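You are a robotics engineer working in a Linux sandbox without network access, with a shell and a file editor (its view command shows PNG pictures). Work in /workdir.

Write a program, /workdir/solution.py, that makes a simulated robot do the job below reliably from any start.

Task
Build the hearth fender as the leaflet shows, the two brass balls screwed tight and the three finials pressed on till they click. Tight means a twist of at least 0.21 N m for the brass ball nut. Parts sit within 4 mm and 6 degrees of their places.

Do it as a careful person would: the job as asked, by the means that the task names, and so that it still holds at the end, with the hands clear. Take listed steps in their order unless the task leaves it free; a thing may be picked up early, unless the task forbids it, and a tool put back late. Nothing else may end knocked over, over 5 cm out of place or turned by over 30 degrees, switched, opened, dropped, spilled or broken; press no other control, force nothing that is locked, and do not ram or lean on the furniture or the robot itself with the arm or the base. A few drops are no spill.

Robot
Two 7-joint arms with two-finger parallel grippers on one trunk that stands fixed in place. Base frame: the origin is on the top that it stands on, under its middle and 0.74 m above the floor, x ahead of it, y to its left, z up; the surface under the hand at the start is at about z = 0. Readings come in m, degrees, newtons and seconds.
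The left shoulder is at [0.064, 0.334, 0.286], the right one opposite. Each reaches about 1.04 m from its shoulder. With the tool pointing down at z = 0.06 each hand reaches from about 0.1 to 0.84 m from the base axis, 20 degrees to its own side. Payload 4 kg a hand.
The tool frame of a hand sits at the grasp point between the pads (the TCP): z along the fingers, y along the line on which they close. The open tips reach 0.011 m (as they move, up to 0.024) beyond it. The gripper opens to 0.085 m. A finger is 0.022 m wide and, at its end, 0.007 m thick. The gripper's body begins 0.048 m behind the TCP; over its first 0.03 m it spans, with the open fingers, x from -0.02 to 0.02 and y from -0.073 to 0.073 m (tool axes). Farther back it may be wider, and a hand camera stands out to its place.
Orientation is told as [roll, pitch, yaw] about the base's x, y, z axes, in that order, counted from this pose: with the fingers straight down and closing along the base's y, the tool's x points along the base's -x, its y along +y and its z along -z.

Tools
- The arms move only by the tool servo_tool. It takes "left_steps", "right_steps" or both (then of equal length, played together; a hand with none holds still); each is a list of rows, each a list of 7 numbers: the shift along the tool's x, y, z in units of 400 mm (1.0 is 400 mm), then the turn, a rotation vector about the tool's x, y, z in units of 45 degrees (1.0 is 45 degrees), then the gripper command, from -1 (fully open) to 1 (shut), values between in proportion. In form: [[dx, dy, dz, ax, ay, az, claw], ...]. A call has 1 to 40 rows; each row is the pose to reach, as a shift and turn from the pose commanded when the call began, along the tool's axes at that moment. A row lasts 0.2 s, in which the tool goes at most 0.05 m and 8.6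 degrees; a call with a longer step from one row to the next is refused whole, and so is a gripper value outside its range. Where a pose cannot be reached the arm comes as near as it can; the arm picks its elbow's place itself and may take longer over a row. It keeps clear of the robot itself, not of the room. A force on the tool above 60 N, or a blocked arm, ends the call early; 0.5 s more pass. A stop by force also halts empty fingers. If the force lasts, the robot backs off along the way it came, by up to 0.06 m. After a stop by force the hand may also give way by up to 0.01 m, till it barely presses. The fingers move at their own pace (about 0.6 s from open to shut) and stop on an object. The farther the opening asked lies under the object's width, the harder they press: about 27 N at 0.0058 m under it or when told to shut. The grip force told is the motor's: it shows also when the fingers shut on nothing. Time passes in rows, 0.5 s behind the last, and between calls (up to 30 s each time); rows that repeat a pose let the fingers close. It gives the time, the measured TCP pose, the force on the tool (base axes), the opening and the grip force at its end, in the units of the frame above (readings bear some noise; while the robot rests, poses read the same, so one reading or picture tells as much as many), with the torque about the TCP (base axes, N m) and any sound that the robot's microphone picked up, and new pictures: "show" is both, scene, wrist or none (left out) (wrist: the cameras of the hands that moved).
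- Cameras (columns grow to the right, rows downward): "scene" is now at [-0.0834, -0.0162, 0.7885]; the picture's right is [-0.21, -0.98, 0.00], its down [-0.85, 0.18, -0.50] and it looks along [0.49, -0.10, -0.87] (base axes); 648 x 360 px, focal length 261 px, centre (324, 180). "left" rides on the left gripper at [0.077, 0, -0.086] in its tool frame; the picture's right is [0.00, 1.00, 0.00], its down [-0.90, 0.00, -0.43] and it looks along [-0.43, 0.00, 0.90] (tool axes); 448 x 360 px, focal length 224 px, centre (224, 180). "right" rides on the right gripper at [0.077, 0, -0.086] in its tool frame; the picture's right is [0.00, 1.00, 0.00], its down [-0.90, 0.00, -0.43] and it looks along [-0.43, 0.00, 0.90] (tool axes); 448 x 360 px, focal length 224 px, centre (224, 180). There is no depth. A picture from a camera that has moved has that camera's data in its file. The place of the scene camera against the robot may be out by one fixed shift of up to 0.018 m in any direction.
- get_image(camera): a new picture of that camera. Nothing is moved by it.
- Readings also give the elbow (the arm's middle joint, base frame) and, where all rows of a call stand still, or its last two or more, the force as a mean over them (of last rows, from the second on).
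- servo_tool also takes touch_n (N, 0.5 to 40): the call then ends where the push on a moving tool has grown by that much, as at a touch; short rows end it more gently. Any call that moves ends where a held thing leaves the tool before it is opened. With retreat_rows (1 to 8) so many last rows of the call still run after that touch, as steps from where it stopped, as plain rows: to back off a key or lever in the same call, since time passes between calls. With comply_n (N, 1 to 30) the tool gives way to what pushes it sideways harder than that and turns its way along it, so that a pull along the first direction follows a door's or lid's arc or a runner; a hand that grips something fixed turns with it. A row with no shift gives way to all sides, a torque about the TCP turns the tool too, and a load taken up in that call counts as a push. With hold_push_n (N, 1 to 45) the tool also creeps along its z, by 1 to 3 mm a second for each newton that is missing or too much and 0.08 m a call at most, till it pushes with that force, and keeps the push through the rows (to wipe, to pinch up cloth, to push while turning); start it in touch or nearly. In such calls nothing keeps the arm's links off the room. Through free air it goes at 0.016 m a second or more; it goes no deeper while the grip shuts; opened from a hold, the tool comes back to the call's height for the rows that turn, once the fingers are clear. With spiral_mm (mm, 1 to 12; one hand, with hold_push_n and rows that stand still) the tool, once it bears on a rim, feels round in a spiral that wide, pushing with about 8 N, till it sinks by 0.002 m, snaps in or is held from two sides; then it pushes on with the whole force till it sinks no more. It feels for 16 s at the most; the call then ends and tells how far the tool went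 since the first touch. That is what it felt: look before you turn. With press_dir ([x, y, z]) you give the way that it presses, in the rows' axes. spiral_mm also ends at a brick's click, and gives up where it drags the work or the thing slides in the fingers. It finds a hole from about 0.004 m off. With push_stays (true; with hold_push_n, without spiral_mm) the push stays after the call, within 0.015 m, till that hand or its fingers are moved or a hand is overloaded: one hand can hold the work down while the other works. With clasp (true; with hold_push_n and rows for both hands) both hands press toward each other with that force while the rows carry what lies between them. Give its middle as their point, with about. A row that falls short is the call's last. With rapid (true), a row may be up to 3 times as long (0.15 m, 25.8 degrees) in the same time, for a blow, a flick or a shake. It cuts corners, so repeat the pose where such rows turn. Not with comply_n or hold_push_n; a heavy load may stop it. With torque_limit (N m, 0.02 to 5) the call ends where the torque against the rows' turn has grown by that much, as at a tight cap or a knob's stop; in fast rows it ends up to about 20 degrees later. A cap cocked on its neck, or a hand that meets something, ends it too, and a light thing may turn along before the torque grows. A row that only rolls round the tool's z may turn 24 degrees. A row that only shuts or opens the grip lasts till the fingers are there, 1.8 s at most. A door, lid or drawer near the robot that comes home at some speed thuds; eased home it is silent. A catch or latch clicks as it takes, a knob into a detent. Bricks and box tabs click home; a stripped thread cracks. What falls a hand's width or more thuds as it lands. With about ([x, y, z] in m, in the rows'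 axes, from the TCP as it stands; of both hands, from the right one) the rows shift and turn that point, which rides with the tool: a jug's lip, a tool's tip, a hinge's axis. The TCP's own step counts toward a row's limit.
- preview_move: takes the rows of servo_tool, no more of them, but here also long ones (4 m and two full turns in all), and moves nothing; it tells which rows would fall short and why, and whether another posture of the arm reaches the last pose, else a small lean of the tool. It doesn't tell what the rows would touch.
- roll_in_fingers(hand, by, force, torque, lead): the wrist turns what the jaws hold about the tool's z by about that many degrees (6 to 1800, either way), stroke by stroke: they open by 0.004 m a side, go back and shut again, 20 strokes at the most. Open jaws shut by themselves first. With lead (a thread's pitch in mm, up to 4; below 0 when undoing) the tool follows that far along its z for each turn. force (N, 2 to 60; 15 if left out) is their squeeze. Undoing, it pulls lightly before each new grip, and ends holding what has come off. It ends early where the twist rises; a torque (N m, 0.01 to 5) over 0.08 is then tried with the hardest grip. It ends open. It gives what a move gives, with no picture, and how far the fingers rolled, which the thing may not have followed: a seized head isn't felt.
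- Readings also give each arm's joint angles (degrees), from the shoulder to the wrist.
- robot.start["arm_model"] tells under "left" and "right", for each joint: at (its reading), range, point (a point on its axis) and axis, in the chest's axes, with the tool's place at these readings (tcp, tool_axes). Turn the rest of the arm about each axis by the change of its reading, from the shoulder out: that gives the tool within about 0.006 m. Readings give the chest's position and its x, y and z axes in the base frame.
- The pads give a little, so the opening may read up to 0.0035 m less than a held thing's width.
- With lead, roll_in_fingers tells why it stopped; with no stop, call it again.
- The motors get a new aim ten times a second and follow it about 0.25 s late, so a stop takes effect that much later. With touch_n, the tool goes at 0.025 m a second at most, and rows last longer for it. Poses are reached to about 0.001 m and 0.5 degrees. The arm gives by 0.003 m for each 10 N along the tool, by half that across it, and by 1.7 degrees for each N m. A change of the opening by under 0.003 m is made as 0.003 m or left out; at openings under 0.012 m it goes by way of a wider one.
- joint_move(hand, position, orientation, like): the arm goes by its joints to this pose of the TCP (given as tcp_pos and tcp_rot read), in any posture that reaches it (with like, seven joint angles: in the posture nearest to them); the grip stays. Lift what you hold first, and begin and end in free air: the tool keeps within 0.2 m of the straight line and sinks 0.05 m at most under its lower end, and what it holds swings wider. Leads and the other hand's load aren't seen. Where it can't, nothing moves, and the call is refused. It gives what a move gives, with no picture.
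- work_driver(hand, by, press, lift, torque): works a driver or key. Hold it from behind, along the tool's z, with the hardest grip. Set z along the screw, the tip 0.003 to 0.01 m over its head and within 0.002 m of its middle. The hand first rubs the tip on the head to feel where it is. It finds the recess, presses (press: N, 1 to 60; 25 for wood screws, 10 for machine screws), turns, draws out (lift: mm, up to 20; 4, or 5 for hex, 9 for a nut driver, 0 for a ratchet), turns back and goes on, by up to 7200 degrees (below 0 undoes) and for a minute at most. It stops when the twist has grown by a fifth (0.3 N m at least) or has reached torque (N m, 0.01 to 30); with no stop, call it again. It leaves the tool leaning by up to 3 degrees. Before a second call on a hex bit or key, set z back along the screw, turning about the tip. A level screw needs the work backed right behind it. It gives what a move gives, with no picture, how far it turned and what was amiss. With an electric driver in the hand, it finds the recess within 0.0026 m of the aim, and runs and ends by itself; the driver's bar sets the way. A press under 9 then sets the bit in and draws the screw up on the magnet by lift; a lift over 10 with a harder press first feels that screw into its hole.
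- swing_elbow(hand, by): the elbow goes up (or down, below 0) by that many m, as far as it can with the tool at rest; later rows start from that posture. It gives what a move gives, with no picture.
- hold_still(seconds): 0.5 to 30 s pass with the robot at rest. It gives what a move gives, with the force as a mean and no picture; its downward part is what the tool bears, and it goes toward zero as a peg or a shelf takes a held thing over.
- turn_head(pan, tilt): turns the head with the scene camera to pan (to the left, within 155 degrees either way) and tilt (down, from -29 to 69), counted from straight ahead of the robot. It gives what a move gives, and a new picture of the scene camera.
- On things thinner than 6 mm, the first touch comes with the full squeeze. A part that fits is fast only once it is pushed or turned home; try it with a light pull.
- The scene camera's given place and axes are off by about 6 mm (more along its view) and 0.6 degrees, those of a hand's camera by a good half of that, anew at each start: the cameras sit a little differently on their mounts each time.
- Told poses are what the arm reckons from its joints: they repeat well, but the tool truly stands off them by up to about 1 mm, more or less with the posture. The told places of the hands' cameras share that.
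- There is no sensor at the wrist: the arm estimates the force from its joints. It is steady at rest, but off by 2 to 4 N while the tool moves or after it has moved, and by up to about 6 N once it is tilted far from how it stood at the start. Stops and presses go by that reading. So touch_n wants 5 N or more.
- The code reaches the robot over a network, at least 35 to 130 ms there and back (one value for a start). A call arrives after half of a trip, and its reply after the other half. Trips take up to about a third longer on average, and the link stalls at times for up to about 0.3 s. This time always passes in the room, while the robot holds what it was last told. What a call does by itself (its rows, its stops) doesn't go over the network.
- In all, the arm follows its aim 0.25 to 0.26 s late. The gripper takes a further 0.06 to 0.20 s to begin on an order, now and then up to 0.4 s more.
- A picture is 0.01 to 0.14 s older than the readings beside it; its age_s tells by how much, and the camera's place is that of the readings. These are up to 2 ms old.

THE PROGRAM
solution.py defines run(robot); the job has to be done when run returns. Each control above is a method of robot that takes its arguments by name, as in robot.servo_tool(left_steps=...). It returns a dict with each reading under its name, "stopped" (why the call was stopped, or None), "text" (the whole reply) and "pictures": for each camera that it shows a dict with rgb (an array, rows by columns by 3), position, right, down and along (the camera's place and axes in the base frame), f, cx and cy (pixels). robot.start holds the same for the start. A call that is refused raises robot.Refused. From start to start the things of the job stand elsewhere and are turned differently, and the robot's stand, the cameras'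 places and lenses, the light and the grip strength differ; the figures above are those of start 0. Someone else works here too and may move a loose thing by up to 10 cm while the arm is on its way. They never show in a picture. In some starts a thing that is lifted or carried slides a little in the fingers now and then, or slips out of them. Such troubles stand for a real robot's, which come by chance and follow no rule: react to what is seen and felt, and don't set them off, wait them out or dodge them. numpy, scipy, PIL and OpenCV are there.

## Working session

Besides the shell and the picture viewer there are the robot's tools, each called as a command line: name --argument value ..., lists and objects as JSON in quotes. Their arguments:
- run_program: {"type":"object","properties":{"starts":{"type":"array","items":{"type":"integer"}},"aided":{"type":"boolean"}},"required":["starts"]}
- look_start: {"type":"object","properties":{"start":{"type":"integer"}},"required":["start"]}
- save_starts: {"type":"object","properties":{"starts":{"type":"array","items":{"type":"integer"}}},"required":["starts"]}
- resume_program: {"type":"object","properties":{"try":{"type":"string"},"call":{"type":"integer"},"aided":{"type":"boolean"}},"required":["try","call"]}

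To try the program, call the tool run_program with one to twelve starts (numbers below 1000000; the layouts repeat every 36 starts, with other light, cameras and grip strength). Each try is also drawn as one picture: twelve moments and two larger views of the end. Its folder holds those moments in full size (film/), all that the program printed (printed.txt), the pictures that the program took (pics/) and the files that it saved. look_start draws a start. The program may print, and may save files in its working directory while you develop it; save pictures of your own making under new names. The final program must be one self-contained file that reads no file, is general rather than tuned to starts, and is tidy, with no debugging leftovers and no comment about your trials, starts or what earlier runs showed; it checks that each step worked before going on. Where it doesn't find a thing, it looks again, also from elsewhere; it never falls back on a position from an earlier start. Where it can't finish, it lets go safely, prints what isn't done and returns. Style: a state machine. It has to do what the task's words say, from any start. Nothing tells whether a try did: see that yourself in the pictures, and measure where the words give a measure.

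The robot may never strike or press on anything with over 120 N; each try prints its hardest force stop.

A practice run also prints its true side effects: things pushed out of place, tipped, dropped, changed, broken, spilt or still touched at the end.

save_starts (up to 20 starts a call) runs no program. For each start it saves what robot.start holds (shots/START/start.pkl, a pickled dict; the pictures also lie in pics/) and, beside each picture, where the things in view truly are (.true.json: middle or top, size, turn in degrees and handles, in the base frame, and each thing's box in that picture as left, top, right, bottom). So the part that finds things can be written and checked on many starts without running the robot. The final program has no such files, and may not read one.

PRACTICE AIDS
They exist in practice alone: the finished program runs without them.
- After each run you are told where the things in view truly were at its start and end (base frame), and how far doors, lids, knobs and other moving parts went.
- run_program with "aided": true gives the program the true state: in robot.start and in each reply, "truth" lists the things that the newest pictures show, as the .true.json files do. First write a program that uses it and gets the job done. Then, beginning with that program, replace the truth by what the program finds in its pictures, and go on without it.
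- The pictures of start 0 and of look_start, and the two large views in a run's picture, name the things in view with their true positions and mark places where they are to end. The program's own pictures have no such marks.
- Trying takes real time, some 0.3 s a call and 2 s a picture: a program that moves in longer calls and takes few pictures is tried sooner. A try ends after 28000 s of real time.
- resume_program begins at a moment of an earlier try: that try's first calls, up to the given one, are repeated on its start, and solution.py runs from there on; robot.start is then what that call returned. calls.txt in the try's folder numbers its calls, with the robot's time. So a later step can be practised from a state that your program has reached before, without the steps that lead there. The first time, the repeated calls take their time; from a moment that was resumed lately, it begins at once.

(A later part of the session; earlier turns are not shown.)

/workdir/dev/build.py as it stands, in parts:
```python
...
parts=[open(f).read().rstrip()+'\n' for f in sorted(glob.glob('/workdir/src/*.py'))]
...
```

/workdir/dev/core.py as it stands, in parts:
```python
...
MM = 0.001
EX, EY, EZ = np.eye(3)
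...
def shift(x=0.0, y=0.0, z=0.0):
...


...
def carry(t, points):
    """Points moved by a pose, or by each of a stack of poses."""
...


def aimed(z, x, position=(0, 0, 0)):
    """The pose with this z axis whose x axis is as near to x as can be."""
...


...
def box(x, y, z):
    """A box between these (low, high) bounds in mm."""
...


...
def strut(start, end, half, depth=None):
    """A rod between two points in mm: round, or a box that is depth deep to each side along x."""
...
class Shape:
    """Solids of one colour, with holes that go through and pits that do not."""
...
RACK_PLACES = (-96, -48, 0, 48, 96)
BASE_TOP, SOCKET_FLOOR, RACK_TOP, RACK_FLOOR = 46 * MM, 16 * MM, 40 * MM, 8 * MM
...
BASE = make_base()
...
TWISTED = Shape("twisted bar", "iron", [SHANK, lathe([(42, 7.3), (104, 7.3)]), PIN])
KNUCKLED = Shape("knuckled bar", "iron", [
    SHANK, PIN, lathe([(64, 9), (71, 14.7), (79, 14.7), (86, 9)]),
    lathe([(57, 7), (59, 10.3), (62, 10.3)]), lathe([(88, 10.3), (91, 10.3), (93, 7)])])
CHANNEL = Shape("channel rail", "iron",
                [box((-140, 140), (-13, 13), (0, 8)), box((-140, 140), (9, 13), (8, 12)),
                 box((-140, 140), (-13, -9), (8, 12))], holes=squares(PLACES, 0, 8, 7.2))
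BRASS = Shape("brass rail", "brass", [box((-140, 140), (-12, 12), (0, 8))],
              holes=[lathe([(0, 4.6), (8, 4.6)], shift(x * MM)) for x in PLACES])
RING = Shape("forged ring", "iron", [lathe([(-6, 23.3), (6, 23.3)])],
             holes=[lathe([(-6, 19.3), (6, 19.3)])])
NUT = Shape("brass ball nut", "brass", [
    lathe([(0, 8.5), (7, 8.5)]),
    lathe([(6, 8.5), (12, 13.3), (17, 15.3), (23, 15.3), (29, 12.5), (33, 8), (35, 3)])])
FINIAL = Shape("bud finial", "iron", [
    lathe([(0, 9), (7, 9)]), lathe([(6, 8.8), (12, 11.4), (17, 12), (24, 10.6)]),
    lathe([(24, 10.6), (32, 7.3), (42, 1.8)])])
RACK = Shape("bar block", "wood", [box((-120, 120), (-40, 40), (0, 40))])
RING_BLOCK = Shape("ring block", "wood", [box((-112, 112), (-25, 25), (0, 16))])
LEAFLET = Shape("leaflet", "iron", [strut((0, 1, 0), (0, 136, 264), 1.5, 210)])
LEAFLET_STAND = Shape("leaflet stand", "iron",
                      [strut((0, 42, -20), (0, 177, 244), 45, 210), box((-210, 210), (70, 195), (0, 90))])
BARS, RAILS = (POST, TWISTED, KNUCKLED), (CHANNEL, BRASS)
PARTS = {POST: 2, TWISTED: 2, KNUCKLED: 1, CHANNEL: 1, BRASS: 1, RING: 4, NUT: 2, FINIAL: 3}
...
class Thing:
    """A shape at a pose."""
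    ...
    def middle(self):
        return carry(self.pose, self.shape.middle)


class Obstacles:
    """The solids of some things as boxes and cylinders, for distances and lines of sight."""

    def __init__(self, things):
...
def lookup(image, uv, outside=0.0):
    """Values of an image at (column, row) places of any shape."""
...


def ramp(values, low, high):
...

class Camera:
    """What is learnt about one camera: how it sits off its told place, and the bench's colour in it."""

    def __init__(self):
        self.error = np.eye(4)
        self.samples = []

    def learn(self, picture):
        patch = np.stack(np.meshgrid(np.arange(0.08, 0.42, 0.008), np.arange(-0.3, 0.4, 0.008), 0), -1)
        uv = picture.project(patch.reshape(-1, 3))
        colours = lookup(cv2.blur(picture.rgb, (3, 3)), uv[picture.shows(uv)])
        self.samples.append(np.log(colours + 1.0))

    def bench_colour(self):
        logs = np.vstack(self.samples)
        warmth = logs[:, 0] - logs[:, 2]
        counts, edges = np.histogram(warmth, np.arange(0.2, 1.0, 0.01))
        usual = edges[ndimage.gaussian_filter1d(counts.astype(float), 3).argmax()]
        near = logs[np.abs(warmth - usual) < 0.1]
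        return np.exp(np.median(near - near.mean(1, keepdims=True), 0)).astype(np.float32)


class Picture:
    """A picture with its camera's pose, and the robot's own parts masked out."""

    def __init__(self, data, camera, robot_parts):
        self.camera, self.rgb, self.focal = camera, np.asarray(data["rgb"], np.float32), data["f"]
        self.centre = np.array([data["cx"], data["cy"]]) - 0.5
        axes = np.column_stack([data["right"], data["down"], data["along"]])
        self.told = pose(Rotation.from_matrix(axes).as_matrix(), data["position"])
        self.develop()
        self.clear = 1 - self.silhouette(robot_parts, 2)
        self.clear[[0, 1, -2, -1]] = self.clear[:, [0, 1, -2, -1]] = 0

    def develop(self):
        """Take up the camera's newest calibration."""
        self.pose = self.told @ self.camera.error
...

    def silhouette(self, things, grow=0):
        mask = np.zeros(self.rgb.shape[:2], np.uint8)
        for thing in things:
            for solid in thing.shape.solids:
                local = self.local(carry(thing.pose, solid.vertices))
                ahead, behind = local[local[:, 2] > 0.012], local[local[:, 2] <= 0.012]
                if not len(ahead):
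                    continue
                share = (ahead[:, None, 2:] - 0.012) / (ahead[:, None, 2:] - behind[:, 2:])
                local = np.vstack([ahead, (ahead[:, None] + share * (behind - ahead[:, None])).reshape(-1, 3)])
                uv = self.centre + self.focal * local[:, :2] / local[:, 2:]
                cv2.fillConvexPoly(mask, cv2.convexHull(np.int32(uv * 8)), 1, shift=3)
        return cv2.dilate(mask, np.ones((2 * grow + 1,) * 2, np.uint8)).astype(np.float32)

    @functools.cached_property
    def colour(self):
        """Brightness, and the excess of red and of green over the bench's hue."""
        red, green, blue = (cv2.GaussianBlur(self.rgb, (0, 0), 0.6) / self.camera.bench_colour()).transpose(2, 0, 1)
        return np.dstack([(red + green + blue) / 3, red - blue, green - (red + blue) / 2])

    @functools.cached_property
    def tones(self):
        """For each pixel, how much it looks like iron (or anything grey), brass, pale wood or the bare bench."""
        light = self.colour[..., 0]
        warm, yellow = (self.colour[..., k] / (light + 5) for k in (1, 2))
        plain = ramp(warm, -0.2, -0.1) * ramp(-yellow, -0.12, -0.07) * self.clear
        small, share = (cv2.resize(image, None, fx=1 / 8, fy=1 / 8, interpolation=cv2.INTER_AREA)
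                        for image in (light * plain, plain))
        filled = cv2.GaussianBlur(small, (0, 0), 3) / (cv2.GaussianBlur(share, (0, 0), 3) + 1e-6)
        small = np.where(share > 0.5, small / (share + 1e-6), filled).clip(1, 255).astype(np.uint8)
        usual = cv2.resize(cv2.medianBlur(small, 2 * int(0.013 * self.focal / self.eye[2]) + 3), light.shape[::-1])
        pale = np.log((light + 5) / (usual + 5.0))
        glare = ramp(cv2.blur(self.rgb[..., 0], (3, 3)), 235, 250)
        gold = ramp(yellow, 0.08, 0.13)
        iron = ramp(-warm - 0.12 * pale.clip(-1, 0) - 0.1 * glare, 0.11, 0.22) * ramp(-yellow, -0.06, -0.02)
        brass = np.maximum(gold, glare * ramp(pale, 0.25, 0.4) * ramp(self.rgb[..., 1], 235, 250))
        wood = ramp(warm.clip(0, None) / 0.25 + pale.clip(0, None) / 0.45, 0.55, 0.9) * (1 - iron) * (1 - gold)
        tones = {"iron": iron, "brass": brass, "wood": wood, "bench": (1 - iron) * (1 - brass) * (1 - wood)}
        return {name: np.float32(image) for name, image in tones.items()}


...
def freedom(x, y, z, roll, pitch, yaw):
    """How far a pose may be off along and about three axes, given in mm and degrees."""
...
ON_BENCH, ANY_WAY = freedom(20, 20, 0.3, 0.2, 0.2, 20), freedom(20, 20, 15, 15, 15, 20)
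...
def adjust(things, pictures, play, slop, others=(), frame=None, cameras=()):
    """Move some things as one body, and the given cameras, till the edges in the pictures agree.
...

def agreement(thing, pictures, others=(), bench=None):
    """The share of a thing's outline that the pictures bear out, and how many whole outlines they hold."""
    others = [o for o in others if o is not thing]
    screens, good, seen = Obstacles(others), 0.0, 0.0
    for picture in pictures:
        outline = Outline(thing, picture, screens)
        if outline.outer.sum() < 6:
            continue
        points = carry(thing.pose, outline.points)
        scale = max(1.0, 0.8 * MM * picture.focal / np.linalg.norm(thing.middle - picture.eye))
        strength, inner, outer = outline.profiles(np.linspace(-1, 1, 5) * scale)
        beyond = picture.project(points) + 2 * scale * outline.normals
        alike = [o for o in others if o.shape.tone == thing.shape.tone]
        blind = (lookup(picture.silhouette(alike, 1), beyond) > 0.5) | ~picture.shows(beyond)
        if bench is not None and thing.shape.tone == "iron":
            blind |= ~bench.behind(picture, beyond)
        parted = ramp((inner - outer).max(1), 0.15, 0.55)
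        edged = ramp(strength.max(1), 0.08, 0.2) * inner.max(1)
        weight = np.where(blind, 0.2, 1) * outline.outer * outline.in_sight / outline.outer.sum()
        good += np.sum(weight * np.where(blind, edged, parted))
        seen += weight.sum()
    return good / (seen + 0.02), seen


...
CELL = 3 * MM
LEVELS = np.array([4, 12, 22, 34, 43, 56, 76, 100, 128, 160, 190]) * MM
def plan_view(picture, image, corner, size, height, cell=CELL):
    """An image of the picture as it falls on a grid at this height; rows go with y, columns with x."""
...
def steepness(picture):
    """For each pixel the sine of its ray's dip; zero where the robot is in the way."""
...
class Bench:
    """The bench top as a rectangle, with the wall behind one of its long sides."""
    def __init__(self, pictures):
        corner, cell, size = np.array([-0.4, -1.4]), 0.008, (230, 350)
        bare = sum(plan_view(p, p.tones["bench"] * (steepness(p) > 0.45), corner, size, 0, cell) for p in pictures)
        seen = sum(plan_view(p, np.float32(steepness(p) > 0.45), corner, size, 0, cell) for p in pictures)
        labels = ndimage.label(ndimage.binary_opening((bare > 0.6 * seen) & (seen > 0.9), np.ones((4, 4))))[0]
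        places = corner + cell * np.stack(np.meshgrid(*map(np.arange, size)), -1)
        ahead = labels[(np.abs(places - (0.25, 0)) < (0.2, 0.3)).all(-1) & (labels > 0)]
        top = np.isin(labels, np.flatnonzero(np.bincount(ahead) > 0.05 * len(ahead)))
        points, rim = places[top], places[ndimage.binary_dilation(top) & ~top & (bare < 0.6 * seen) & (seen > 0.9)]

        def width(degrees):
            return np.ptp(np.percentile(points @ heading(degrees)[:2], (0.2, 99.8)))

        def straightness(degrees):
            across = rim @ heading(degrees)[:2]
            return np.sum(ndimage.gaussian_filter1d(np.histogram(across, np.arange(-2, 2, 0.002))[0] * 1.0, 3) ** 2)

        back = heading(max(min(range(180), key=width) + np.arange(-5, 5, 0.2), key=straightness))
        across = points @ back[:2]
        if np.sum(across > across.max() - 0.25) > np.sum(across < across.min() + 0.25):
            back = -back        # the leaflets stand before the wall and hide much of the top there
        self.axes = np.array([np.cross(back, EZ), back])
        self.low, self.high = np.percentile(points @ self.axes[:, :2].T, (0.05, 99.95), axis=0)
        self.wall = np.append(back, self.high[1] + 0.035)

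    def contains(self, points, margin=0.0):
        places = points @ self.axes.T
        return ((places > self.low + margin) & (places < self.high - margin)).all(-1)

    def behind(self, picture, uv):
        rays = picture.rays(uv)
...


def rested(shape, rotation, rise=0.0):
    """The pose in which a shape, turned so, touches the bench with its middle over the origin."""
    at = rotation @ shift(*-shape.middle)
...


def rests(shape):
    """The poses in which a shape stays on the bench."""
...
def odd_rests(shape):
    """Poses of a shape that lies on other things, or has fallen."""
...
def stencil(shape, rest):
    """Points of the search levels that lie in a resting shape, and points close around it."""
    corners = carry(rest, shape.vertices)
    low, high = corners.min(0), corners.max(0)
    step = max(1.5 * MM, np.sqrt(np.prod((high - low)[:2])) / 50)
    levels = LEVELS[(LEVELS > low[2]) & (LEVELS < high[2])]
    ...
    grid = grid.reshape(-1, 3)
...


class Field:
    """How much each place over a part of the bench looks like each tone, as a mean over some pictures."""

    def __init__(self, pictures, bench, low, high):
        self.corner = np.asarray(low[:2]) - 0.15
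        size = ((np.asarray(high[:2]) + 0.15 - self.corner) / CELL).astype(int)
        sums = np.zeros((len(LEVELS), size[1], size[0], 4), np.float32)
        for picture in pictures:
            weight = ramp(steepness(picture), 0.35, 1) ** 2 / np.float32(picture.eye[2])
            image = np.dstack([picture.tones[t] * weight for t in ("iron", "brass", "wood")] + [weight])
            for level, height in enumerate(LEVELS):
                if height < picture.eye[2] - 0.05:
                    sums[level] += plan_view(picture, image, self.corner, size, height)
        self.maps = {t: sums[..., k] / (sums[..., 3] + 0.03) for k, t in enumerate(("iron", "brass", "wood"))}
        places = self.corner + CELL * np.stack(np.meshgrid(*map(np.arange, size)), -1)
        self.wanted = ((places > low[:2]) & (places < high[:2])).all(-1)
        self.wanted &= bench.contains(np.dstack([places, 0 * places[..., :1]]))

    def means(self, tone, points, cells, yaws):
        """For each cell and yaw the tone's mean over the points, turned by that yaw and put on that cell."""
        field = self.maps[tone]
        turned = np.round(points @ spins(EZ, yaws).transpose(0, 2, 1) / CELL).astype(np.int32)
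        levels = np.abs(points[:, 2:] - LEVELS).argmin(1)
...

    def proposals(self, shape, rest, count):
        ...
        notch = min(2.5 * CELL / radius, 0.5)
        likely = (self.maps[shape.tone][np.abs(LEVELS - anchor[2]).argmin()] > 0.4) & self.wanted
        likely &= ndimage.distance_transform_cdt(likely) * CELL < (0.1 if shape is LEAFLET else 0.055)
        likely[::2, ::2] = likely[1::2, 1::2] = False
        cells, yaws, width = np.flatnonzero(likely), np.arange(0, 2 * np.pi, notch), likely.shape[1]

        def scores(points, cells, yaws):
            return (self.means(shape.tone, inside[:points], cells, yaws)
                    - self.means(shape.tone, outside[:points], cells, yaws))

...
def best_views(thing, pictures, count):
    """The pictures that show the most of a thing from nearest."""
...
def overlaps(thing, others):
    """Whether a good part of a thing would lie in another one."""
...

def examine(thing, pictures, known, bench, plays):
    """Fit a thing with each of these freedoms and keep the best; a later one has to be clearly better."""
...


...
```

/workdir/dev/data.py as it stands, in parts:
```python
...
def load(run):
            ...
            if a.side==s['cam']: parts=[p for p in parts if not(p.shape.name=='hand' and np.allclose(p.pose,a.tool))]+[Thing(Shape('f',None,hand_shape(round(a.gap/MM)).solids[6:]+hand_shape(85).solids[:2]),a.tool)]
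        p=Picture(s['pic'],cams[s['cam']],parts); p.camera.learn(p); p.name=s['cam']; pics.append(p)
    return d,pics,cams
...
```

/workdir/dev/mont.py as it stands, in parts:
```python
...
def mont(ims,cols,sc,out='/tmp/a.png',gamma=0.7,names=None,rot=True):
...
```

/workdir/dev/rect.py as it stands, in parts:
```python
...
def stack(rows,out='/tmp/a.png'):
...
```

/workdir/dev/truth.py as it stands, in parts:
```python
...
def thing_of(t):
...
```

```bash
cd /workdir; python3 - <<'E'
import re
p='src/b1_shapes.py'; s=open(p).read()
a=s.index('LEAFLET = Shape('); b=s.index('BARS, RAILS =')
s=s[:a]+'''LEAFLET = Shape("leaflet", "iron", [strut((0, 1, 1), (0, 152, 264), 1, 210), box((-210, 210), (0, 193), (0, 1))])
'''+s[b:]
open(p,'w').write(s)

p='src/c1_pictures.py'; s=open(p).read()
a=s.index('    def silhouette(self'); b=s.index('    @functools.cached_property\n    def colour')
s=s[:a]+'''    def polygon(self, points):
        """The convex outline of some points, cut off at the lens."""
        local = self.local(points)
        ahead, behind = local[local[:, 2] > 0.012], local[local[:, 2] <= 0.012]
        share = (ahead[:, None, 2:] - 0.012) / (ahead[:, None, 2:] - behind[:, 2:])
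        local = np.vstack([ahead, (ahead[:, None] + share * (behind - ahead[:, None])).reshape(-1, 3)])
        return cv2.convexHull(np.float32(self.centre + self.focal * local[:, :2] / local[:, 2:])) if len(local) else None

    def silhouette(self, things, grow=0):
        """The pixels that the things cover, grown or shrunk by some pixels."""
        mask = np.zeros(self.clear.shape, np.uint8)
        for thing in things:
            own = np.zeros_like(mask)
            for solid in thing.shape.solids:
                paint(own, self.polygon(carry(thing.pose, solid.vertices)), 1)
            for hole in thing.shape.holes:
                near, far = (self.polygon(carry(thing.pose, rim)) for rim in hole.faces)
                if near is not None and far is not None:
                    paint(own, cv2.intersectConvexConvex(near, far)[1], 0)
            mask |= own
        return np.float32(grown(mask, grow))

'''+s[b:]
s=s.replace('''class Camera:
''','''def paint(mask, polygon, value):
    if polygon is not None:
        cv2.fillConvexPoly(mask, np.int32(np.round(polygon * 8)), value, shift=3)


def grown(mask, pixels):
    kernel = cv2.getStructuringElement(cv2.MORPH_ELLIPSE, (2 * abs(pixels) + 1,) * 2)
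    return (cv2.dilate if pixels > 0 else cv2.erode)(mask, kernel)


class Camera:
''')
s=s.replace('''        self.develop()
        self.clear = 1 - self.silhouette(robot_parts, 2)
''','''        self.develop()
        self.clear = self.over_bench = np.ones(self.rgb.shape[:2], np.float32)
        self.clear = 1 - self.silhouette(robot_parts, 3)
        if bench is not None:
            self.over_bench = self.silhouette([bench.top])
''').replace('def __init__(self, data, camera, robot_parts):','def __init__(self, data, camera, robot_parts, bench=None):')
s=s.replace('np.asarray(data["rgb"], np.float32), data["f"]','np.array(data["rgb"], np.uint8), data["f"]')
s=s.replace('lookup(cv2.blur(picture.rgb, (3, 3)), uv','lookup(cv2.blur(np.float32(picture.rgb), (3, 3)), uv')
s=s.replace('(cv2.GaussianBlur(self.rgb, (0, 0), 0.6) / self.camera.bench_colour()).transpose(2, 0, 1)\n','''(cv2.GaussianBlur(np.float32(self.rgb), (0, 0), 0.6)
                            / self.camera.bench_colour()).transpose(2, 0, 1)\n''')
s=s.replace('glare = ramp(cv2.blur(self.rgb[..., 0], (3, 3)), 235, 250)','glare = ramp(cv2.blur(np.float32(self.rgb[..., 0]), (3, 3)), 235, 250)')
s=s.replace('ramp(self.rgb[..., 1], 235, 250)','ramp(np.float32(self.rgb[..., 1]), 235, 250)')
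open(p,'w').write(s)

p='src/c2_fitting.py'; s=open(p).read()
s=s.replace('def agreement(thing, pictures, others=(), bench=None):','def agreement(thing, pictures, others=()):')
s=s.replace('''        if bench is not None and thing.shape.tone == "iron":
            blind |= ~bench.behind(picture, beyond)
''','''        if thing.shape.tone == "iron":
            blind |= lookup(picture.over_bench, beyond) < 0.5
''')
s+='''

def pixel_sums(thing, picture, others):
    """Sums of the thing's tone and of pixels, within its silhouette and in a band around it."""
    tone = picture.tones[thing.shape.tone]
    alike = picture.silhouette([o for o in others if o.shape.tone == thing.shape.tone], 2)
    before = picture.silhouette([o for o in others if o.top > thing.top], 1)
    usable = picture.clear * (1 - alike) * (1 - before)
    if thing.shape.tone == "iron":
        usable *= picture.over_bench
    body = picture.silhouette([thing])
    width = int(9 * MM * picture.focal / np.linalg.norm(thing.middle - picture.eye))
    inner, band = grown(body, -1) * usable, (grown(body, 2 + width) - grown(body, 1)) * usable
    return np.array([np.vdot(tone, inner), inner.sum(), np.vdot(tone, band), band.sum()])


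def likeness(thing, pictures, others=()):
    """How far the thing's tone fills its silhouette and keeps out of its surroundings."""
    others = [o for o in others if o is not thing]
    filled, inner, spilt, band = sum(pixel_sums(thing, p, others) for p in pictures) + np.array([0, 10, 0, 10])
    return filled / inner, spilt / band
'''
open(p,'w').write(s)

p='src/b1_shapes.py'; s=open(p).read()
s=s.replace('''        return carry(self.pose, self.shape.middle)
''','''        return carry(self.pose, self.shape.middle)

    @property
    def top(self):
        return carry(self.pose, self.shape.vertices)[:, 2].max()
''')
open(p,'w').write(s)

p='src/c3_search.py'; s=open(p).read()
a=s.index('    def behind(self'); b=s.index('def rested(')
s=s[:a].rstrip()+'\n\n\n'+s[b:]
s=s.replace('''        self.wall = np.append(back, self.high[1] + 0.035)
''','''        self.wall = np.append(back, self.high[1] + 0.035)
        bounds = np.column_stack([self.low + 0.008, self.high - 0.008]) / MM
        self.top = Thing(Shape("bench", "bench", [box(*bounds, (-20, 0))]), aimed(EZ, self.axes[0]))
''')
a=s.index('class Field:'); b=s.index('    def means(')
s=s[:a]+'''class Field:
    """How much each place over a part of the bench has a tone that no known thing accounts for."""

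    def __init__(self, tone, pictures, known, bench, low, high):
        self.corner = np.asarray(low[:2]) - 0.15
        size = ((np.asarray(high[:2]) + 0.15 - self.corner) / CELL).astype(int)
        sums = np.zeros((len(LEVELS), size[1], size[0], 2), np.float32)
        for picture in pictures:
            weight = ramp(steepness(picture), 0.35, 1) ** 2 / np.float32(picture.eye[2]) * picture.over_bench
            weight *= 1 - picture.silhouette([t for t in known if t.shape.tone == tone], 2)
            image = np.dstack([picture.tones[tone] * weight, weight])
            for level, height in enumerate(LEVELS[LEVELS < picture.eye[2] - 0.05]):
                sums[level] += plan_view(picture, image, self.corner, size, height)
        self.values = (sums[..., 0] + 0.08) / (sums[..., 1] + 0.3)
        places = self.corner + CELL * np.stack(np.meshgrid(*map(np.arange, size)), -1)
        self.wanted = ((places > low[:2]) & (places < high[:2])).all(-1)
        self.wanted &= bench.contains(np.dstack([places, 0 * places[..., :1]]))

'''+s[b:]
s=s.replace('def means(self, tone, points','def means(self, points').replace('''        field = self.maps[tone]
''','''        field = self.values
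''').replace('self.maps[shape.tone][','self.values[').replace('self.means(shape.tone, ','self.means(')
s=s.replace('''    corners = carry(rest, shape.vertices)
    low, high = corners.min(0), corners.max(0)
    step''','''    if shape is LEAFLET:
        shape = Shape("foot", None, [box((-210, 210), (0, 193), (0, 8))])
    corners = carry(rest, shape.vertices)
    low, high = corners.min(0), corners.max(0)
    step''')
s=s.replace("        likely &= ndimage.distance_transform_cdt(likely) * CELL < (0.1 if shape is LEAFLET else 0.055)\n","        likely &= ndimage.distance_transform_cdt(likely) * CELL < radius + 0.01\n")
a=s.index('def examine(')
s=s[:a]+'''def judge(thing, pictures, known):
    """How well the pictures bear a thing out, from 0 to 1."""
    outline, seen = agreement(thing, pictures, known)
    filled, spilt = likeness(thing, pictures, known)
    thing.parts = outline, seen, filled, spilt
    return outline * min(1, 0.6 + seen / 2) * ramp(filled - 2 * spilt, -0.4, 0.8)


def examine(thing, pictures, known, plays):
    """Fit a thing with each of these freedoms and keep the best; a later one has to be clearly better."""
    views, start, results = best_views(thing, pictures, 5), thing.pose, []
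    for k, play in enumerate(plays if views else ()):
        thing.pose = start
        adjust([thing], views, play, 7 * MM, known)
        results.append((judge(thing, views, known) - 0.04 * k, k, thing.pose, thing.parts))
        if results[0][0] < 0.1:
            break
    thing.score, _, thing.pose, thing.parts = max(results, default=(0, 0, start, (0, 0, 0, 0)))
    return thing


def discover(shape, count, field, pictures, known, sure=0.6):
    """Up to so many things of this shape that are not yet known, the surest first."""
    found = []
    for poses, plays in ((rests(shape), [ON_BENCH] + [ANY_WAY] * (shape in BARS + RAILS)),
                         (odd_rests(shape) if shape in PARTS else [], [ANY_WAY])):
        proposals = sorted((p for rest in poses for p in field.proposals(shape, rest, 2 * count + 6)), key=lambda p: -p[0])
        proposals = [(Thing(shape, at), contrast) for contrast, at in proposals]
        proposals = [p for p in proposals if not overlaps(p[0], known + found)][:3 * count + 8]
        for thing, contrast in proposals:
            examine(thing, pictures, known + found, plays); thing.contrast = contrast
        things = sorted((thing for thing, _ in proposals), key=lambda t: -t.score)
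        for thing in things:
            if thing.score > sure and len(found) < count and not overlaps(thing, known + found):
                found.append(thing)
        DEBUG.append((shape.name, [t for k, t in enumerate(things) if not overlaps(t, things[:k])][:count + 2]))
        if len(found) == count:
            break
    return found


def bars_in_rack(rack, pictures, known):
    """The bars that stand in the holes of the block."""
    bars = [Thing(TWISTED, rack.pose @ shift(x * MM, 0, RACK_FLOOR)) for x in RACK_PLACES]
    views, found = best_views(bars[2], pictures, 8), []
    for bar in bars:
        others = [t for t in known if t is not rack] + [b for b in bars if b is not bar]
        adjust([bar], views, freedom(2, 2, 0.3, 1, 1, 1), 4 * MM, others + [rack], bar.pose)
        sums = {shape: sum(pixel_sums(Thing(shape, bar.pose), p, others) for p in views) for shape in BARS}
        worth = {shape: 2 * filled - inner for shape, (filled, inner, _, _) in sums.items()}
        bar.shape = max(worth, key=worth.get)
        bar.score = sums[bar.shape][0] / (sums[bar.shape][1] + 10)
        DEBUG.append(("hole", "%s %.2f %s" % (bar.shape.name[:4], bar.score, [int(w - worth[TWISTED]) for w in worth.values()])))
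    return [bar for bar in bars if bar.score > 0.5]


DEBUG = []
'''
open(p,'w').write(s)
s=open('dev/data.py').read()
s=s.replace("p=Picture(s['pic'],cams[s['cam']],parts);","""if len(pics)==2: d['bench']=Bench(pics)
        p=Picture(s['pic'],cams[s['cam']],parts,d.get('bench'));""")
open('dev/data.py','w').write(s)
s=open('dev/truth.py').read().replace('LEAFLET_STAND','LEAFLET'); open('dev/truth.py','w').write(s)
E
cat > /tmp/w/t11.py <<'E'
import sys,time; sys.path[:0]=['/workdir/dev']
from data import *
import core
for run in map(int,sys.argv[1:]):
    d,pics,cams=load(run); T=[thing_of(t) for t in d['truth']]
    t0=time.process_time(); b=d['bench']; W=pics[2:]
    lo,hi=np.array([-0.1,-0.9]),np.array([1.1,0.7])
    F=Field('iron',W,[],b,lo,hi); known=discover(BASE,1,F,W,[],0.3)
    adjust(known,best_views(known[0],W,9),ON_BENCH,0.005,cameras=[cams['left'],cams['right']])
    for p in W: p.develop()
    core.DEBUG.clear()
    for sh,n in((LEAFLET,1),(RACK,1),(RING_BLOCK,1),(CHANNEL,1),(BRASS,1),(KNUCKLED,1),(NUT,2),(RING,4),(FINIAL,3)):
        F=Field(sh.tone,W,known,b,lo,hi); known+=discover(sh,n,F,W,known,0.6 if sh in PARTS else 0.4)
        if sh is RACK and known[-1].shape is RACK: known+=bars_in_rack(known[-1],W,known)
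    print('==',run,'cpu %.1f'%(time.process_time()-t0),[c for n,c in core.DEBUG if n=='hole'])
    for name,c in core.DEBUG:
        if name=='hole': continue
        tr=[np.array(t['centre']) for t in d['truth'] if name in t['name']]
        def f(t):
            e=1000*min(np.linalg.norm(t.middle-x) for x in tr) if tr else 999
            return '%d[%d %d %d]%s'%(100*t.score,100*t.parts[0],100*t.parts[2],100*t.parts[3],'(%d)'%e if e<30 else '(%.2f,%.2f)'%tuple(t.middle[:2]))
        print('  ',name[-8:].ljust(8),' '.join(f(t) for t in c if t.score>0.25))
    pickle.dump(([(t.shape.name,t.pose) for t in known],{k:c.error for k,c in cams.items()}),open(f'/tmp/w/known{run}.pkl','wb'))
E
python3 dev/build.py; export OMP_NUM_THREADS=1 OPENBLAS_NUM_THREADS=1; python3 /tmp/w/t11.py 0 5 6 > /tmp/w/o1 2>&1 & python3 /tmp/w/t11.py 13 28 33 > /tmp/w/o2 2>&1; wait; cat /tmp/w/o1 /tmp/w/o2
```

```text
/workdir/dev/core.py:423: RuntimeWarning: overflow encountered in multiply
  cv2.fillConvexPoly(mask, np.int32(np.round(polygon * 8)), value, shift=3)
/workdir/dev/core.py:423: RuntimeWarning: invalid value encountered in cast
  cv2.fillConvexPoly(mask, np.int32(np.round(polygon * 8)), value, shift=3)
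== 0 cpu 27.8 ['twis 0.00 [-279, 0, -374]', 'twis 0.48 [-352, 0, -402]', 'coll 0.59 [86, 0, -344]', 'coll 0.55 [106, 0, -307]', 'twis 0.56 [-309, 0, -319]']
   leaflet  96[96 97 2](1) 30[54 53 13](0.35,0.55) 29[46 79 0](0.41,0.65)
   ar block 81[84 76 0](0.29,0.12)
   ng block 98[98 96 3](0)
   nel rail 82[82 98 3](1) 30[49 89 22](0.56,0.59)
   ass rail 80[80 85 1](1)
   kled bar 97[97 96 1](0) 73[76 75 0](0.22,0.69) 43[61 74 10](0.23,0.41)
   ball nut 99[99 92 0](0) 94[94 87 0](0)
   ged ring 98[98 90 0](0) 97[97 88 0](1) 95[95 90 0](0) 93[93 93 1](0) 38[65 90 29](0.49,0.48) 26[55 62 21](0.34,0.48)
   d finial 99[99 94 0](1) 99[99 96 0](1) 98[98 91 0](0) 80[84 87 6](0.24,0.33) 74[79 88 8](0.24,0.28)
== 5 cpu 30.2 ['twis 0.00 [-236, 0, -305]', 'twis 0.57 [-215, 0, -335]', 'coll 0.73 [108, 0, -240]', 'coll 0.78 [147, 0, -9]', 'twis 0.51 [-131, 0, -353]']
   leaflet  96[96 94 2](0.64,0.14)
   ar block 57[68 65 2](0.39,0.35)
   ng block 81[81 94 7](0.27,-0.23)
   nel rail 84[84 97 2](3) 30[43 87 22](0.32,-0.53) 29[40 90 20](0.10,-0.53)
   ass rail 87[87 97 1](3)
   kled bar 44[55 65 5](0.49,0.70) 36[49 71 11](0.39,0.69) 33[48 59 7](0.44,0.69)
   kled bar 98[98 86 0](4) 58[65 68 0](0.50,0.66) 57[64 86 10](0.47,-0.51)
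   ball nut 99[99 84 0](2) 87[87 86 0](0.40,-0.22) 30[41 49 0](0.29,0.53) 30[41 47 0](0.29,0.58)
   ged ring 91[91 88 0](3) 88[88 81 0](2) 88[88 83 1](3) 83[87 79 2](1) 45[71 90 27](0.49,0.72) 35[68 92 34](0.49,0.71)
   d finial 98[98 92 0](3) 97[97 92 1](2) 95[95 89 4](2) 74[82 89 9](0.24,0.58) 72[81 85 9](0.24,0.53)
== 6 cpu 27.0 ['twis 0.40 [-256, 0, -401]', 'coll 0.54 [93, 0, -354]', 'coll 0.55 [76, 0, -276]', 'twis 0.39 [-363, 0, -392]', 'twis 0.00 [-270, 0, -454]']
   leaflet  92[92 97 5](0.64,0.07)
   ar block 67[74 73 1](0.39,0.38)
   ng block 71[78 94 12](0.27,-0.23)
   nel rail 85[85 96 2](1)
   ass rail 72[72 90 2](1)
   kled bar 79[88 87 7](0.44,-0.03) 51[66 86 13](0.50,0.67) 49[57 72 5](0.49,0.70)
   ball nut 99[99 90 0](1) 98[98 90 0](0.41,-0.27) 33[44 50 0](0.30,0.53)
   ged ring 96[96 86 2](1) 93[93 85 1](1) 92[92 93 2](2) 90[90 89 1](2) 63[79 96 20](0.49,0.72) 61[80 90 19](0.49,0.65)
   d finial 98[98 92 0](1) 94[94 94 3](1) 92[92 88 1](1) 72[79 90 10](0.24,0.58) 66[77 85 10](0.24,0.53)
/workdir/dev/core.py:423: RuntimeWarning: overflow encountered in multiply
  cv2.fillConvexPoly(mask, np.int32(np.round(polygon * 8)), value, shift=3)
/workdir/dev/core.py:423: RuntimeWarning: invalid value encountered in cast
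  cv2.fillConvexPoly(mask, np.int32(np.round(polygon * 8)), value, shift=3)
== 13 cpu 27.6 []
   leaflet  71[82 97 16](0.51,-0.29)
   ar block 
   ar block 
   ng block 73[77 94 10](0.22,0.08)
   nel rail 73[73 97 6](4) 28[45 52 4](1.09,0.10)
   ass rail 61[65 77 3](3)
   kled bar 53[73 90 17](2)
   kled bar 58[73 90 17](3) 43[65 65 12](0.99,0.13) 27[47 62 16](0.64,-0.15)
   ball nut 97[97 81 0](0.22,0.16) 75[75 86 2](4)
   ged ring 78[83 83 5](0.97,0.10) 76[77 84 3](4) 76[76 85 3](4) 72[88 89 15](1.03,0.10) 67[74 83 7](6) 63[71 84 8](4)
   d finial 94[94 92 2](2) 79[83 91 7](3) 74[76 79 2](10) 57[68 85 12](0.31,-0.03) 52[70 87 19](0.14,-0.02)
== 28 cpu 27.1 ['twis 0.01 [-335, 0, -446]', 'twis 0.63 [-256, 0, -402]', 'coll 0.78 [172, 0, -253]', 'coll 0.76 [170, 0, -342]', 'twis 0.63 [-302, 0, -377]']
   leaflet  96[97 81 1](0.65,-0.04) 41[64 54 6](0.54,-0.62) 33[71 74 19](0.05,-0.62)
   ar block 69[81 70 4](0.27,0.36) 25[53 80 31](0.69,-0.39)
   ng block 83[84 96 8](0.26,-0.23)
   nel rail 82[82 98 4](1)
   ass rail 76[76 96 1](0)
   kled bar 97[97 87 0](1) 68[74 87 5](0.50,0.67) 47[55 70 4](0.49,0.70)
   ball nut 86[87 78 0](1) 81[84 76 0](0.48,-0.13) 36[48 50 0](0.30,0.58)
   ged ring 95[97 80 1](0) 79[83 76 1](1) 77[84 77 3](1) 68[83 98 20](0.49,0.68) 67[80 65 2](2) 66[80 97 19](0.49,0.67)
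   d finial 99[99 93 0](0) 92[92 87 0](0) 89[89 80 0](1) 70[86 92 17](0.34,0.67) 61[81 97 23](0.39,0.65)
== 33 cpu 24.0 ['knuc 0.39 [-272, 0, 60]', 'knuc 0.49 [-304, 0, 53]', 'coll 0.59 [89, 0, -119]', 'coll 0.55 [26, 0, -22]', 'twis 0.53 [-201, 0, -98]']
   leaflet  90[91 96 9](0.51,-0.29)
   ar block 48[65 52 1](0.80,0.04)
   ng block 99[99 97 3](0.21,0.08)
   nel rail 77[77 99 6](2) 33[49 64 12](0.51,-0.18) 27[45 45 1](1.08,0.11)
   ass rail 80[80 89 2](2)
   kled bar 89[93 90 7](2) 25[45 47 5](1.01,0.11)
   ball nut 99[99 90 0](2) 98[98 89 0](0.25,-0.03) 33[46 47 0](0.98,0.06)
   ged ring 97[97 91 0](2) 97[97 89 0](2) 97[97 92 1](1) 94[94 90 1](1) 84[90 91 10](1.04,0.11) 63[72 79 7](0.98,0.11)
   d finial 99[99 98 0](1) 98[98 89 0](1) 97[97 95 0](2) 90[90 86 3](0.98,0.11) 75[82 69 0](0.98,-0.01)
```

```bash
cd /workdir; cat > /tmp/w/v4.py <<'E'
import sys; sys.path[:0]=['/workdir/dev']
from data import *
ims=[]
for run in map(int,sys.argv[2:]):
    d,pics,cams=load(run)
    K,E=pickle.load(open(f'/tmp/w/known{run}.pkl','rb'))
    for k in cams: cams[k].error=E[k]
    for p in pics: p.develop()
    c=eval(sys.argv[1])
    th=Thing(RACK,shift(*c))
    for p in best_views(th,pics[2:],2):
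        t=p.tones
        ims+=[np.uint8(255*(p.rgb/255)**0.7),np.uint8(255*np.dstack([t['brass']*0.9+0.5*t['wood'],t['brass']*0.9,t['iron']]).clip(0,1)*(0.3+0.7*p.clear[...,None]))]
mont(ims,4,1,rot=False,gamma=1)
E
python3 /tmp/w/v4.py "(0.8,0.04,0)" 13 33 19 23 2>&1 | tail -3
```

```text
    K,E=pickle.load(open(f'/tmp/w/known{run}.pkl','rb'))
                    ~~~~^^^^^^^^^^^^^^^^^^^^^^^^^^^^^^^
FileNotFoundError: [Errno 2] No such file or directory: '/tmp/w/known19.pkl'
```

```bash
cd /workdir; export OMP_NUM_THREADS=1 OPENBLAS_NUM_THREADS=1; python3 /tmp/w/t11.py 9 17 19 21 > /tmp/w/o1 2>/dev/null & python3 /tmp/w/t11.py 23 26 29 30 32 > /tmp/w/o2 2>/dev/null; wait; cat /tmp/w/o1 /tmp/w/o2 | cut -c1-190 | grep -v "ng block\|leaflet  9\|rail [89]"; python3 /tmp/w/v4.py "(0.8,0.04,0)" 13 33 19 23 2>&1 | tail -3
```

```text
== 9 cpu 23.4 ['twis 0.41 [-245, 0, -473]', 'coll 0.51 [11, 0, -399]', 'coll 0.49 [114, 0, -360]', 'twis 0.35 [-361, 0, -445]', 'twis 0.00 [-266, 0, -476]']
   ar block 72[79 77 3](0.45,0.47)
   ass rail 65[68 77 1](1)
   kled bar 92[96 91 1](2)
   ball nut 99[99 87 0](2) 97[97 84 0](0.39,-0.26) 37[48 54 1](0.30,0.68)
   ged ring 98[98 93 0](1) 93[93 82 0](2) 88[88 87 1](3) 87[88 85 3](2) 50[58 67 2](0.15,-0.08) 41[54 59 4](0.23,-0.33)
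   d finial 98[98 90 0](1) 97[97 93 0](3) 93[93 91 1](8) 63[75 83 11](0.24,0.68) 63[76 82 11](0.24,0.63)
== 17 cpu 27.9 ['twis 0.00 [-238, 0, -435]', 'twis 0.56 [-182, 0, -349]', 'coll 0.67 [69, 0, -238]', 'coll 0.63 [49, 0, -265]', 'twis 0.63 [-341, 0, -236]']
   ar block 77[83 75 1](0.32,0.37)
   kled bar 94[97 76 0](1) 75[79 85 5](0.66,-0.52) 59[73 87 11](0.50,0.67)
   ball nut 97[97 87 0](1) 95[95 88 0](1)
   ged ring 97[97 81 0](2) 97[97 87 0](0) 95[95 91 3](0) 94[94 92 1](1) 63[79 95 19](0.49,0.73) 62[78 95 19](0.49,0.67)
   d finial 99[99 94 0](1) 98[98 90 0](1) 98[98 85 0](1) 74[82 84 8](0.24,0.59) 73[81 82 7](0.24,0.53)
== 19 cpu 23.7 ['twis 0.00 [-249, 0, -297]', 'twis 0.77 [-185, 0, -320]', 'coll 0.77 [221, 0, -275]', 'coll 0.70 [124, 0, -326]', 'twis 0.51 [-97, 0, -230]']
   leaflet  38[61 85 24](0.42,-0.30)
   leaflet  
   ar block 51[56 79 4](0.83,-0.09)
   nel rail 76[76 94 4](3)
   ass rail 77[77 97 1](2)
   kled bar 94[94 91 1](2)
   ball nut 99[99 92 0](2) 89[90 83 2](0.17,0.19)
   ged ring 97[97 91 0](1) 96[96 90 1](2) 96[96 90 1](1) 28[62 97 41](0.43,-0.21) 26[62 96 42](0.43,-0.21)
   ged ring 35[75 18 0](0.96,0.09) 31[95 0 0](1) 26[79 0 0](7) 25[65 98 45](0.41,-0.21) 25[63 98 45](0.42,-0.21)
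   d finial 97[97 83 0](0.98,-0.01) 92[92 86 2](2) 89[89 91 2](1) 86[86 82 0](1) 46[70 74 18](0.09,0.01)
== 21 cpu 23.6 ['twis 0.00 [-311, 0, -431]', 'twis 0.43 [-303, 0, -347]', 'coll 0.52 [41, 0, -395]', 'coll 0.55 [56, 0, -448]', 'twis 0.57 [-251, 0, -357]']
   ar block 76[81 77 2](0.33,0.38)
   ass rail 69[72 80 2](1)
   kled bar 92[96 90 0](2) 52[58 73 3](0.49,0.70) 46[61 70 10](0.24,0.68)
   ball nut 99[99 95 0](0) 99[99 97 0](0.52,-0.38) 32[41 53 0](0.29,0.59)
   ged ring 98[98 92 0](1) 97[97 89 0](1) 96[96 87 0](1) 95[97 78 0](0) 68[83 97 19](0.49,0.73) 64[80 92 18](0.49,0.66)
   d finial 99[99 85 2](2) 98[98 89 0](1) 97[97 91 0](0) 69[80 89 12](0.24,0.59) 67[86 90 18](0.34,0.67)
== 23 cpu 21.3 ['twis 0.52 [-206, 0, -419]', 'coll 0.65 [225, 0, -367]', 'coll 0.68 [198, 0, -342]', 'twis 0.55 [-340, 0, -368]', 'twis 0.01 [-339, 0, -392]']
   leaflet  44[65 83 21](0.60,-0.30)
   ar block 71[73 76 0](0.82,0.03)
   nel rail 76[76 97 8](2)
   ass rail 76[76 90 2](3)
   kled bar 98[98 96 0](2) 41[62 82 21](0.40,-0.21) 29[51 64 13](0.34,-0.21)
   ball nut 95[95 88 0](0.19,-0.06) 85[85 85 1](3)
   ged ring 97[97 89 0](2) 96[96 95 0](2) 94[94 93 0](2) 91[97 89 8](1.03,0.11) 86[90 83 4](3) 65[72 82 6](0.97,0.11)
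   d finial 99[99 95 0](2) 99[99 98 0](3) 95[95 90 1](1) 83[88 84 5](0.99,0.11) 71[78 90 10](0.56,-0.12)
== 26 cpu 30.0 ['twis 0.64 [-176, 0, -274]', 'coll 0.53 [65, 0, -202]', 'coll 0.58 [56, 0, -208]', 'twis 0.52 [-259, 0, -390]', 'twis 0.07 [-259, 0, -337]']
   ar block 50[65 75 11](7)
   nel rail 79[79 98 5](1)
   ass rail 76[76 98 3](0)
   kled bar 58[66 75 4](0.49,0.34) 52[65 80 8](3) 47[59 72 8](0.24,0.31)
   kled bar 58[66 81 8](5) 57[64 69 1](0.49,0.31) 48[61 75 10](0.24,0.26)
   ball nut 99[99 95 0](0) 99[99 93 0](0)
   ged ring 98[98 91 1](1) 97[97 93 1](1) 97[97 88 0](0) 92[92 89 1](0) 47[71 84 21](0.44,0.33) 47[74 68 16](0.34,0.33)
   d finial 99[99 95 0](0) 96[96 92 1](0) 94[94 96 5](0) 87[91 94 10](0.22,0.51) 74[87 91 14](0.44,0.34)
== 29 cpu 27.1 ['twis 0.44 [-204, 0, -347]', 'coll 0.60 [53, 0, -227]', 'coll 0.63 [80, 0, -248]', 'twis 0.58 [-277, 0, -362]', 'twis 0.00 [-263, 0, -349]']
   leaflet  28[59 96 39](0.64,0.07)
   leaflet  
   ar block 82[86 76 0](0.39,0.38)
   nel rail 79[79 98 4](2)
   ass rail 79[79 86 1](1)
   kled bar 49[60 69 5](0.23,0.70) 45[54 66 3](0.49,0.70) 45[77 93 32](2)
   kled bar 56[62 70 1](0.50,0.69) 51[58 67 0](0.50,0.69) 51[63 70 6](0.23,0.71)
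   ball nut 99[99 89 0](0.49,-0.35) 97[97 83 0](0) 33[43 52 0](0.29,0.53) 28[37 50 0](0.29,0.58)
   ged ring 98[98 89 0](2) 97[97 87 0](1) 95[95 88 0](1) 94[94 92 0](1) 34[58 69 19](0.34,0.67) 33[57 75 22](0.49,0.73)
   d finial 99[99 95 0](0) 92[92 93 0](8) 85[85 87 1](7) 73[83 88 10](0.24,0.59) 69[79 85 9](0.24,0.53)
== 30 cpu 23.8 ['twis 0.00 [-295, 0, -435]', 'twis 0.54 [-190, 0, -317]', 'coll 0.64 [118, 0, -211]', 'coll 0.59 [103, 0, -208]', 'twis 0.52 [-213, 0, -259]']
   ar block 68[79 67 1](0.31,0.44)
   nel rail 78[78 98 5](1) 25[37 46 2](0.49,0.31)
   kled bar 88[96 71 0](0) 26[46 63 16](0.24,0.71)
   ball nut 99[99 85 0](0.38,-0.23) 95[98 76 0](1) 38[49 52 0](0.30,0.68)
   ged ring 98[98 91 1](1) 97[97 90 0](1) 94[94 89 2](1) 93[93 95 4](1) 44[54 60 1](0.28,-0.29) 41[53 59 2](0.27,-0.30)
   d finial 99[99 94 0](0) 99[99 93 0](1) 98[98 90 0](1) 72[80 87 10](0.24,0.63) 70[80 89 12](0.24,0.68)
== 32 cpu 23.5 ['twis 0.02 [-241, 0, -370]', 'twis 0.63 [-108, 0, -384]', 'coll 0.77 [236, 0, -241]', 'coll 0.72 [176, 0, -193]', 'twis 0.63 [-172, 0, -305]']
   ar block 56[69 78 11](0.36,0.37)
   kled bar 92[92 94 4](2) 42[59 63 4](0.34,0.65) 42[51 67 4](0.49,0.70)
   ball nut 99[99 93 0](0.44,-0.18) 99[99 86 0](1) 43[54 56 0](0.29,0.53) 38[48 54 0](0.29,0.58)
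   ged ring 95[96 80 0](2) 92[96 76 0](2) 90[95 80 3](1) 87[91 74 0](2) 39[62 87 26](0.49,0.71) 31[54 64 18](0.34,0.66)
   d finial 97[97 87 0](1) 91[91 92 2](1) 89[89 82 0](5) 76[83 91 11](0.24,0.58) 71[81 88 11](0.24,0.53)
```

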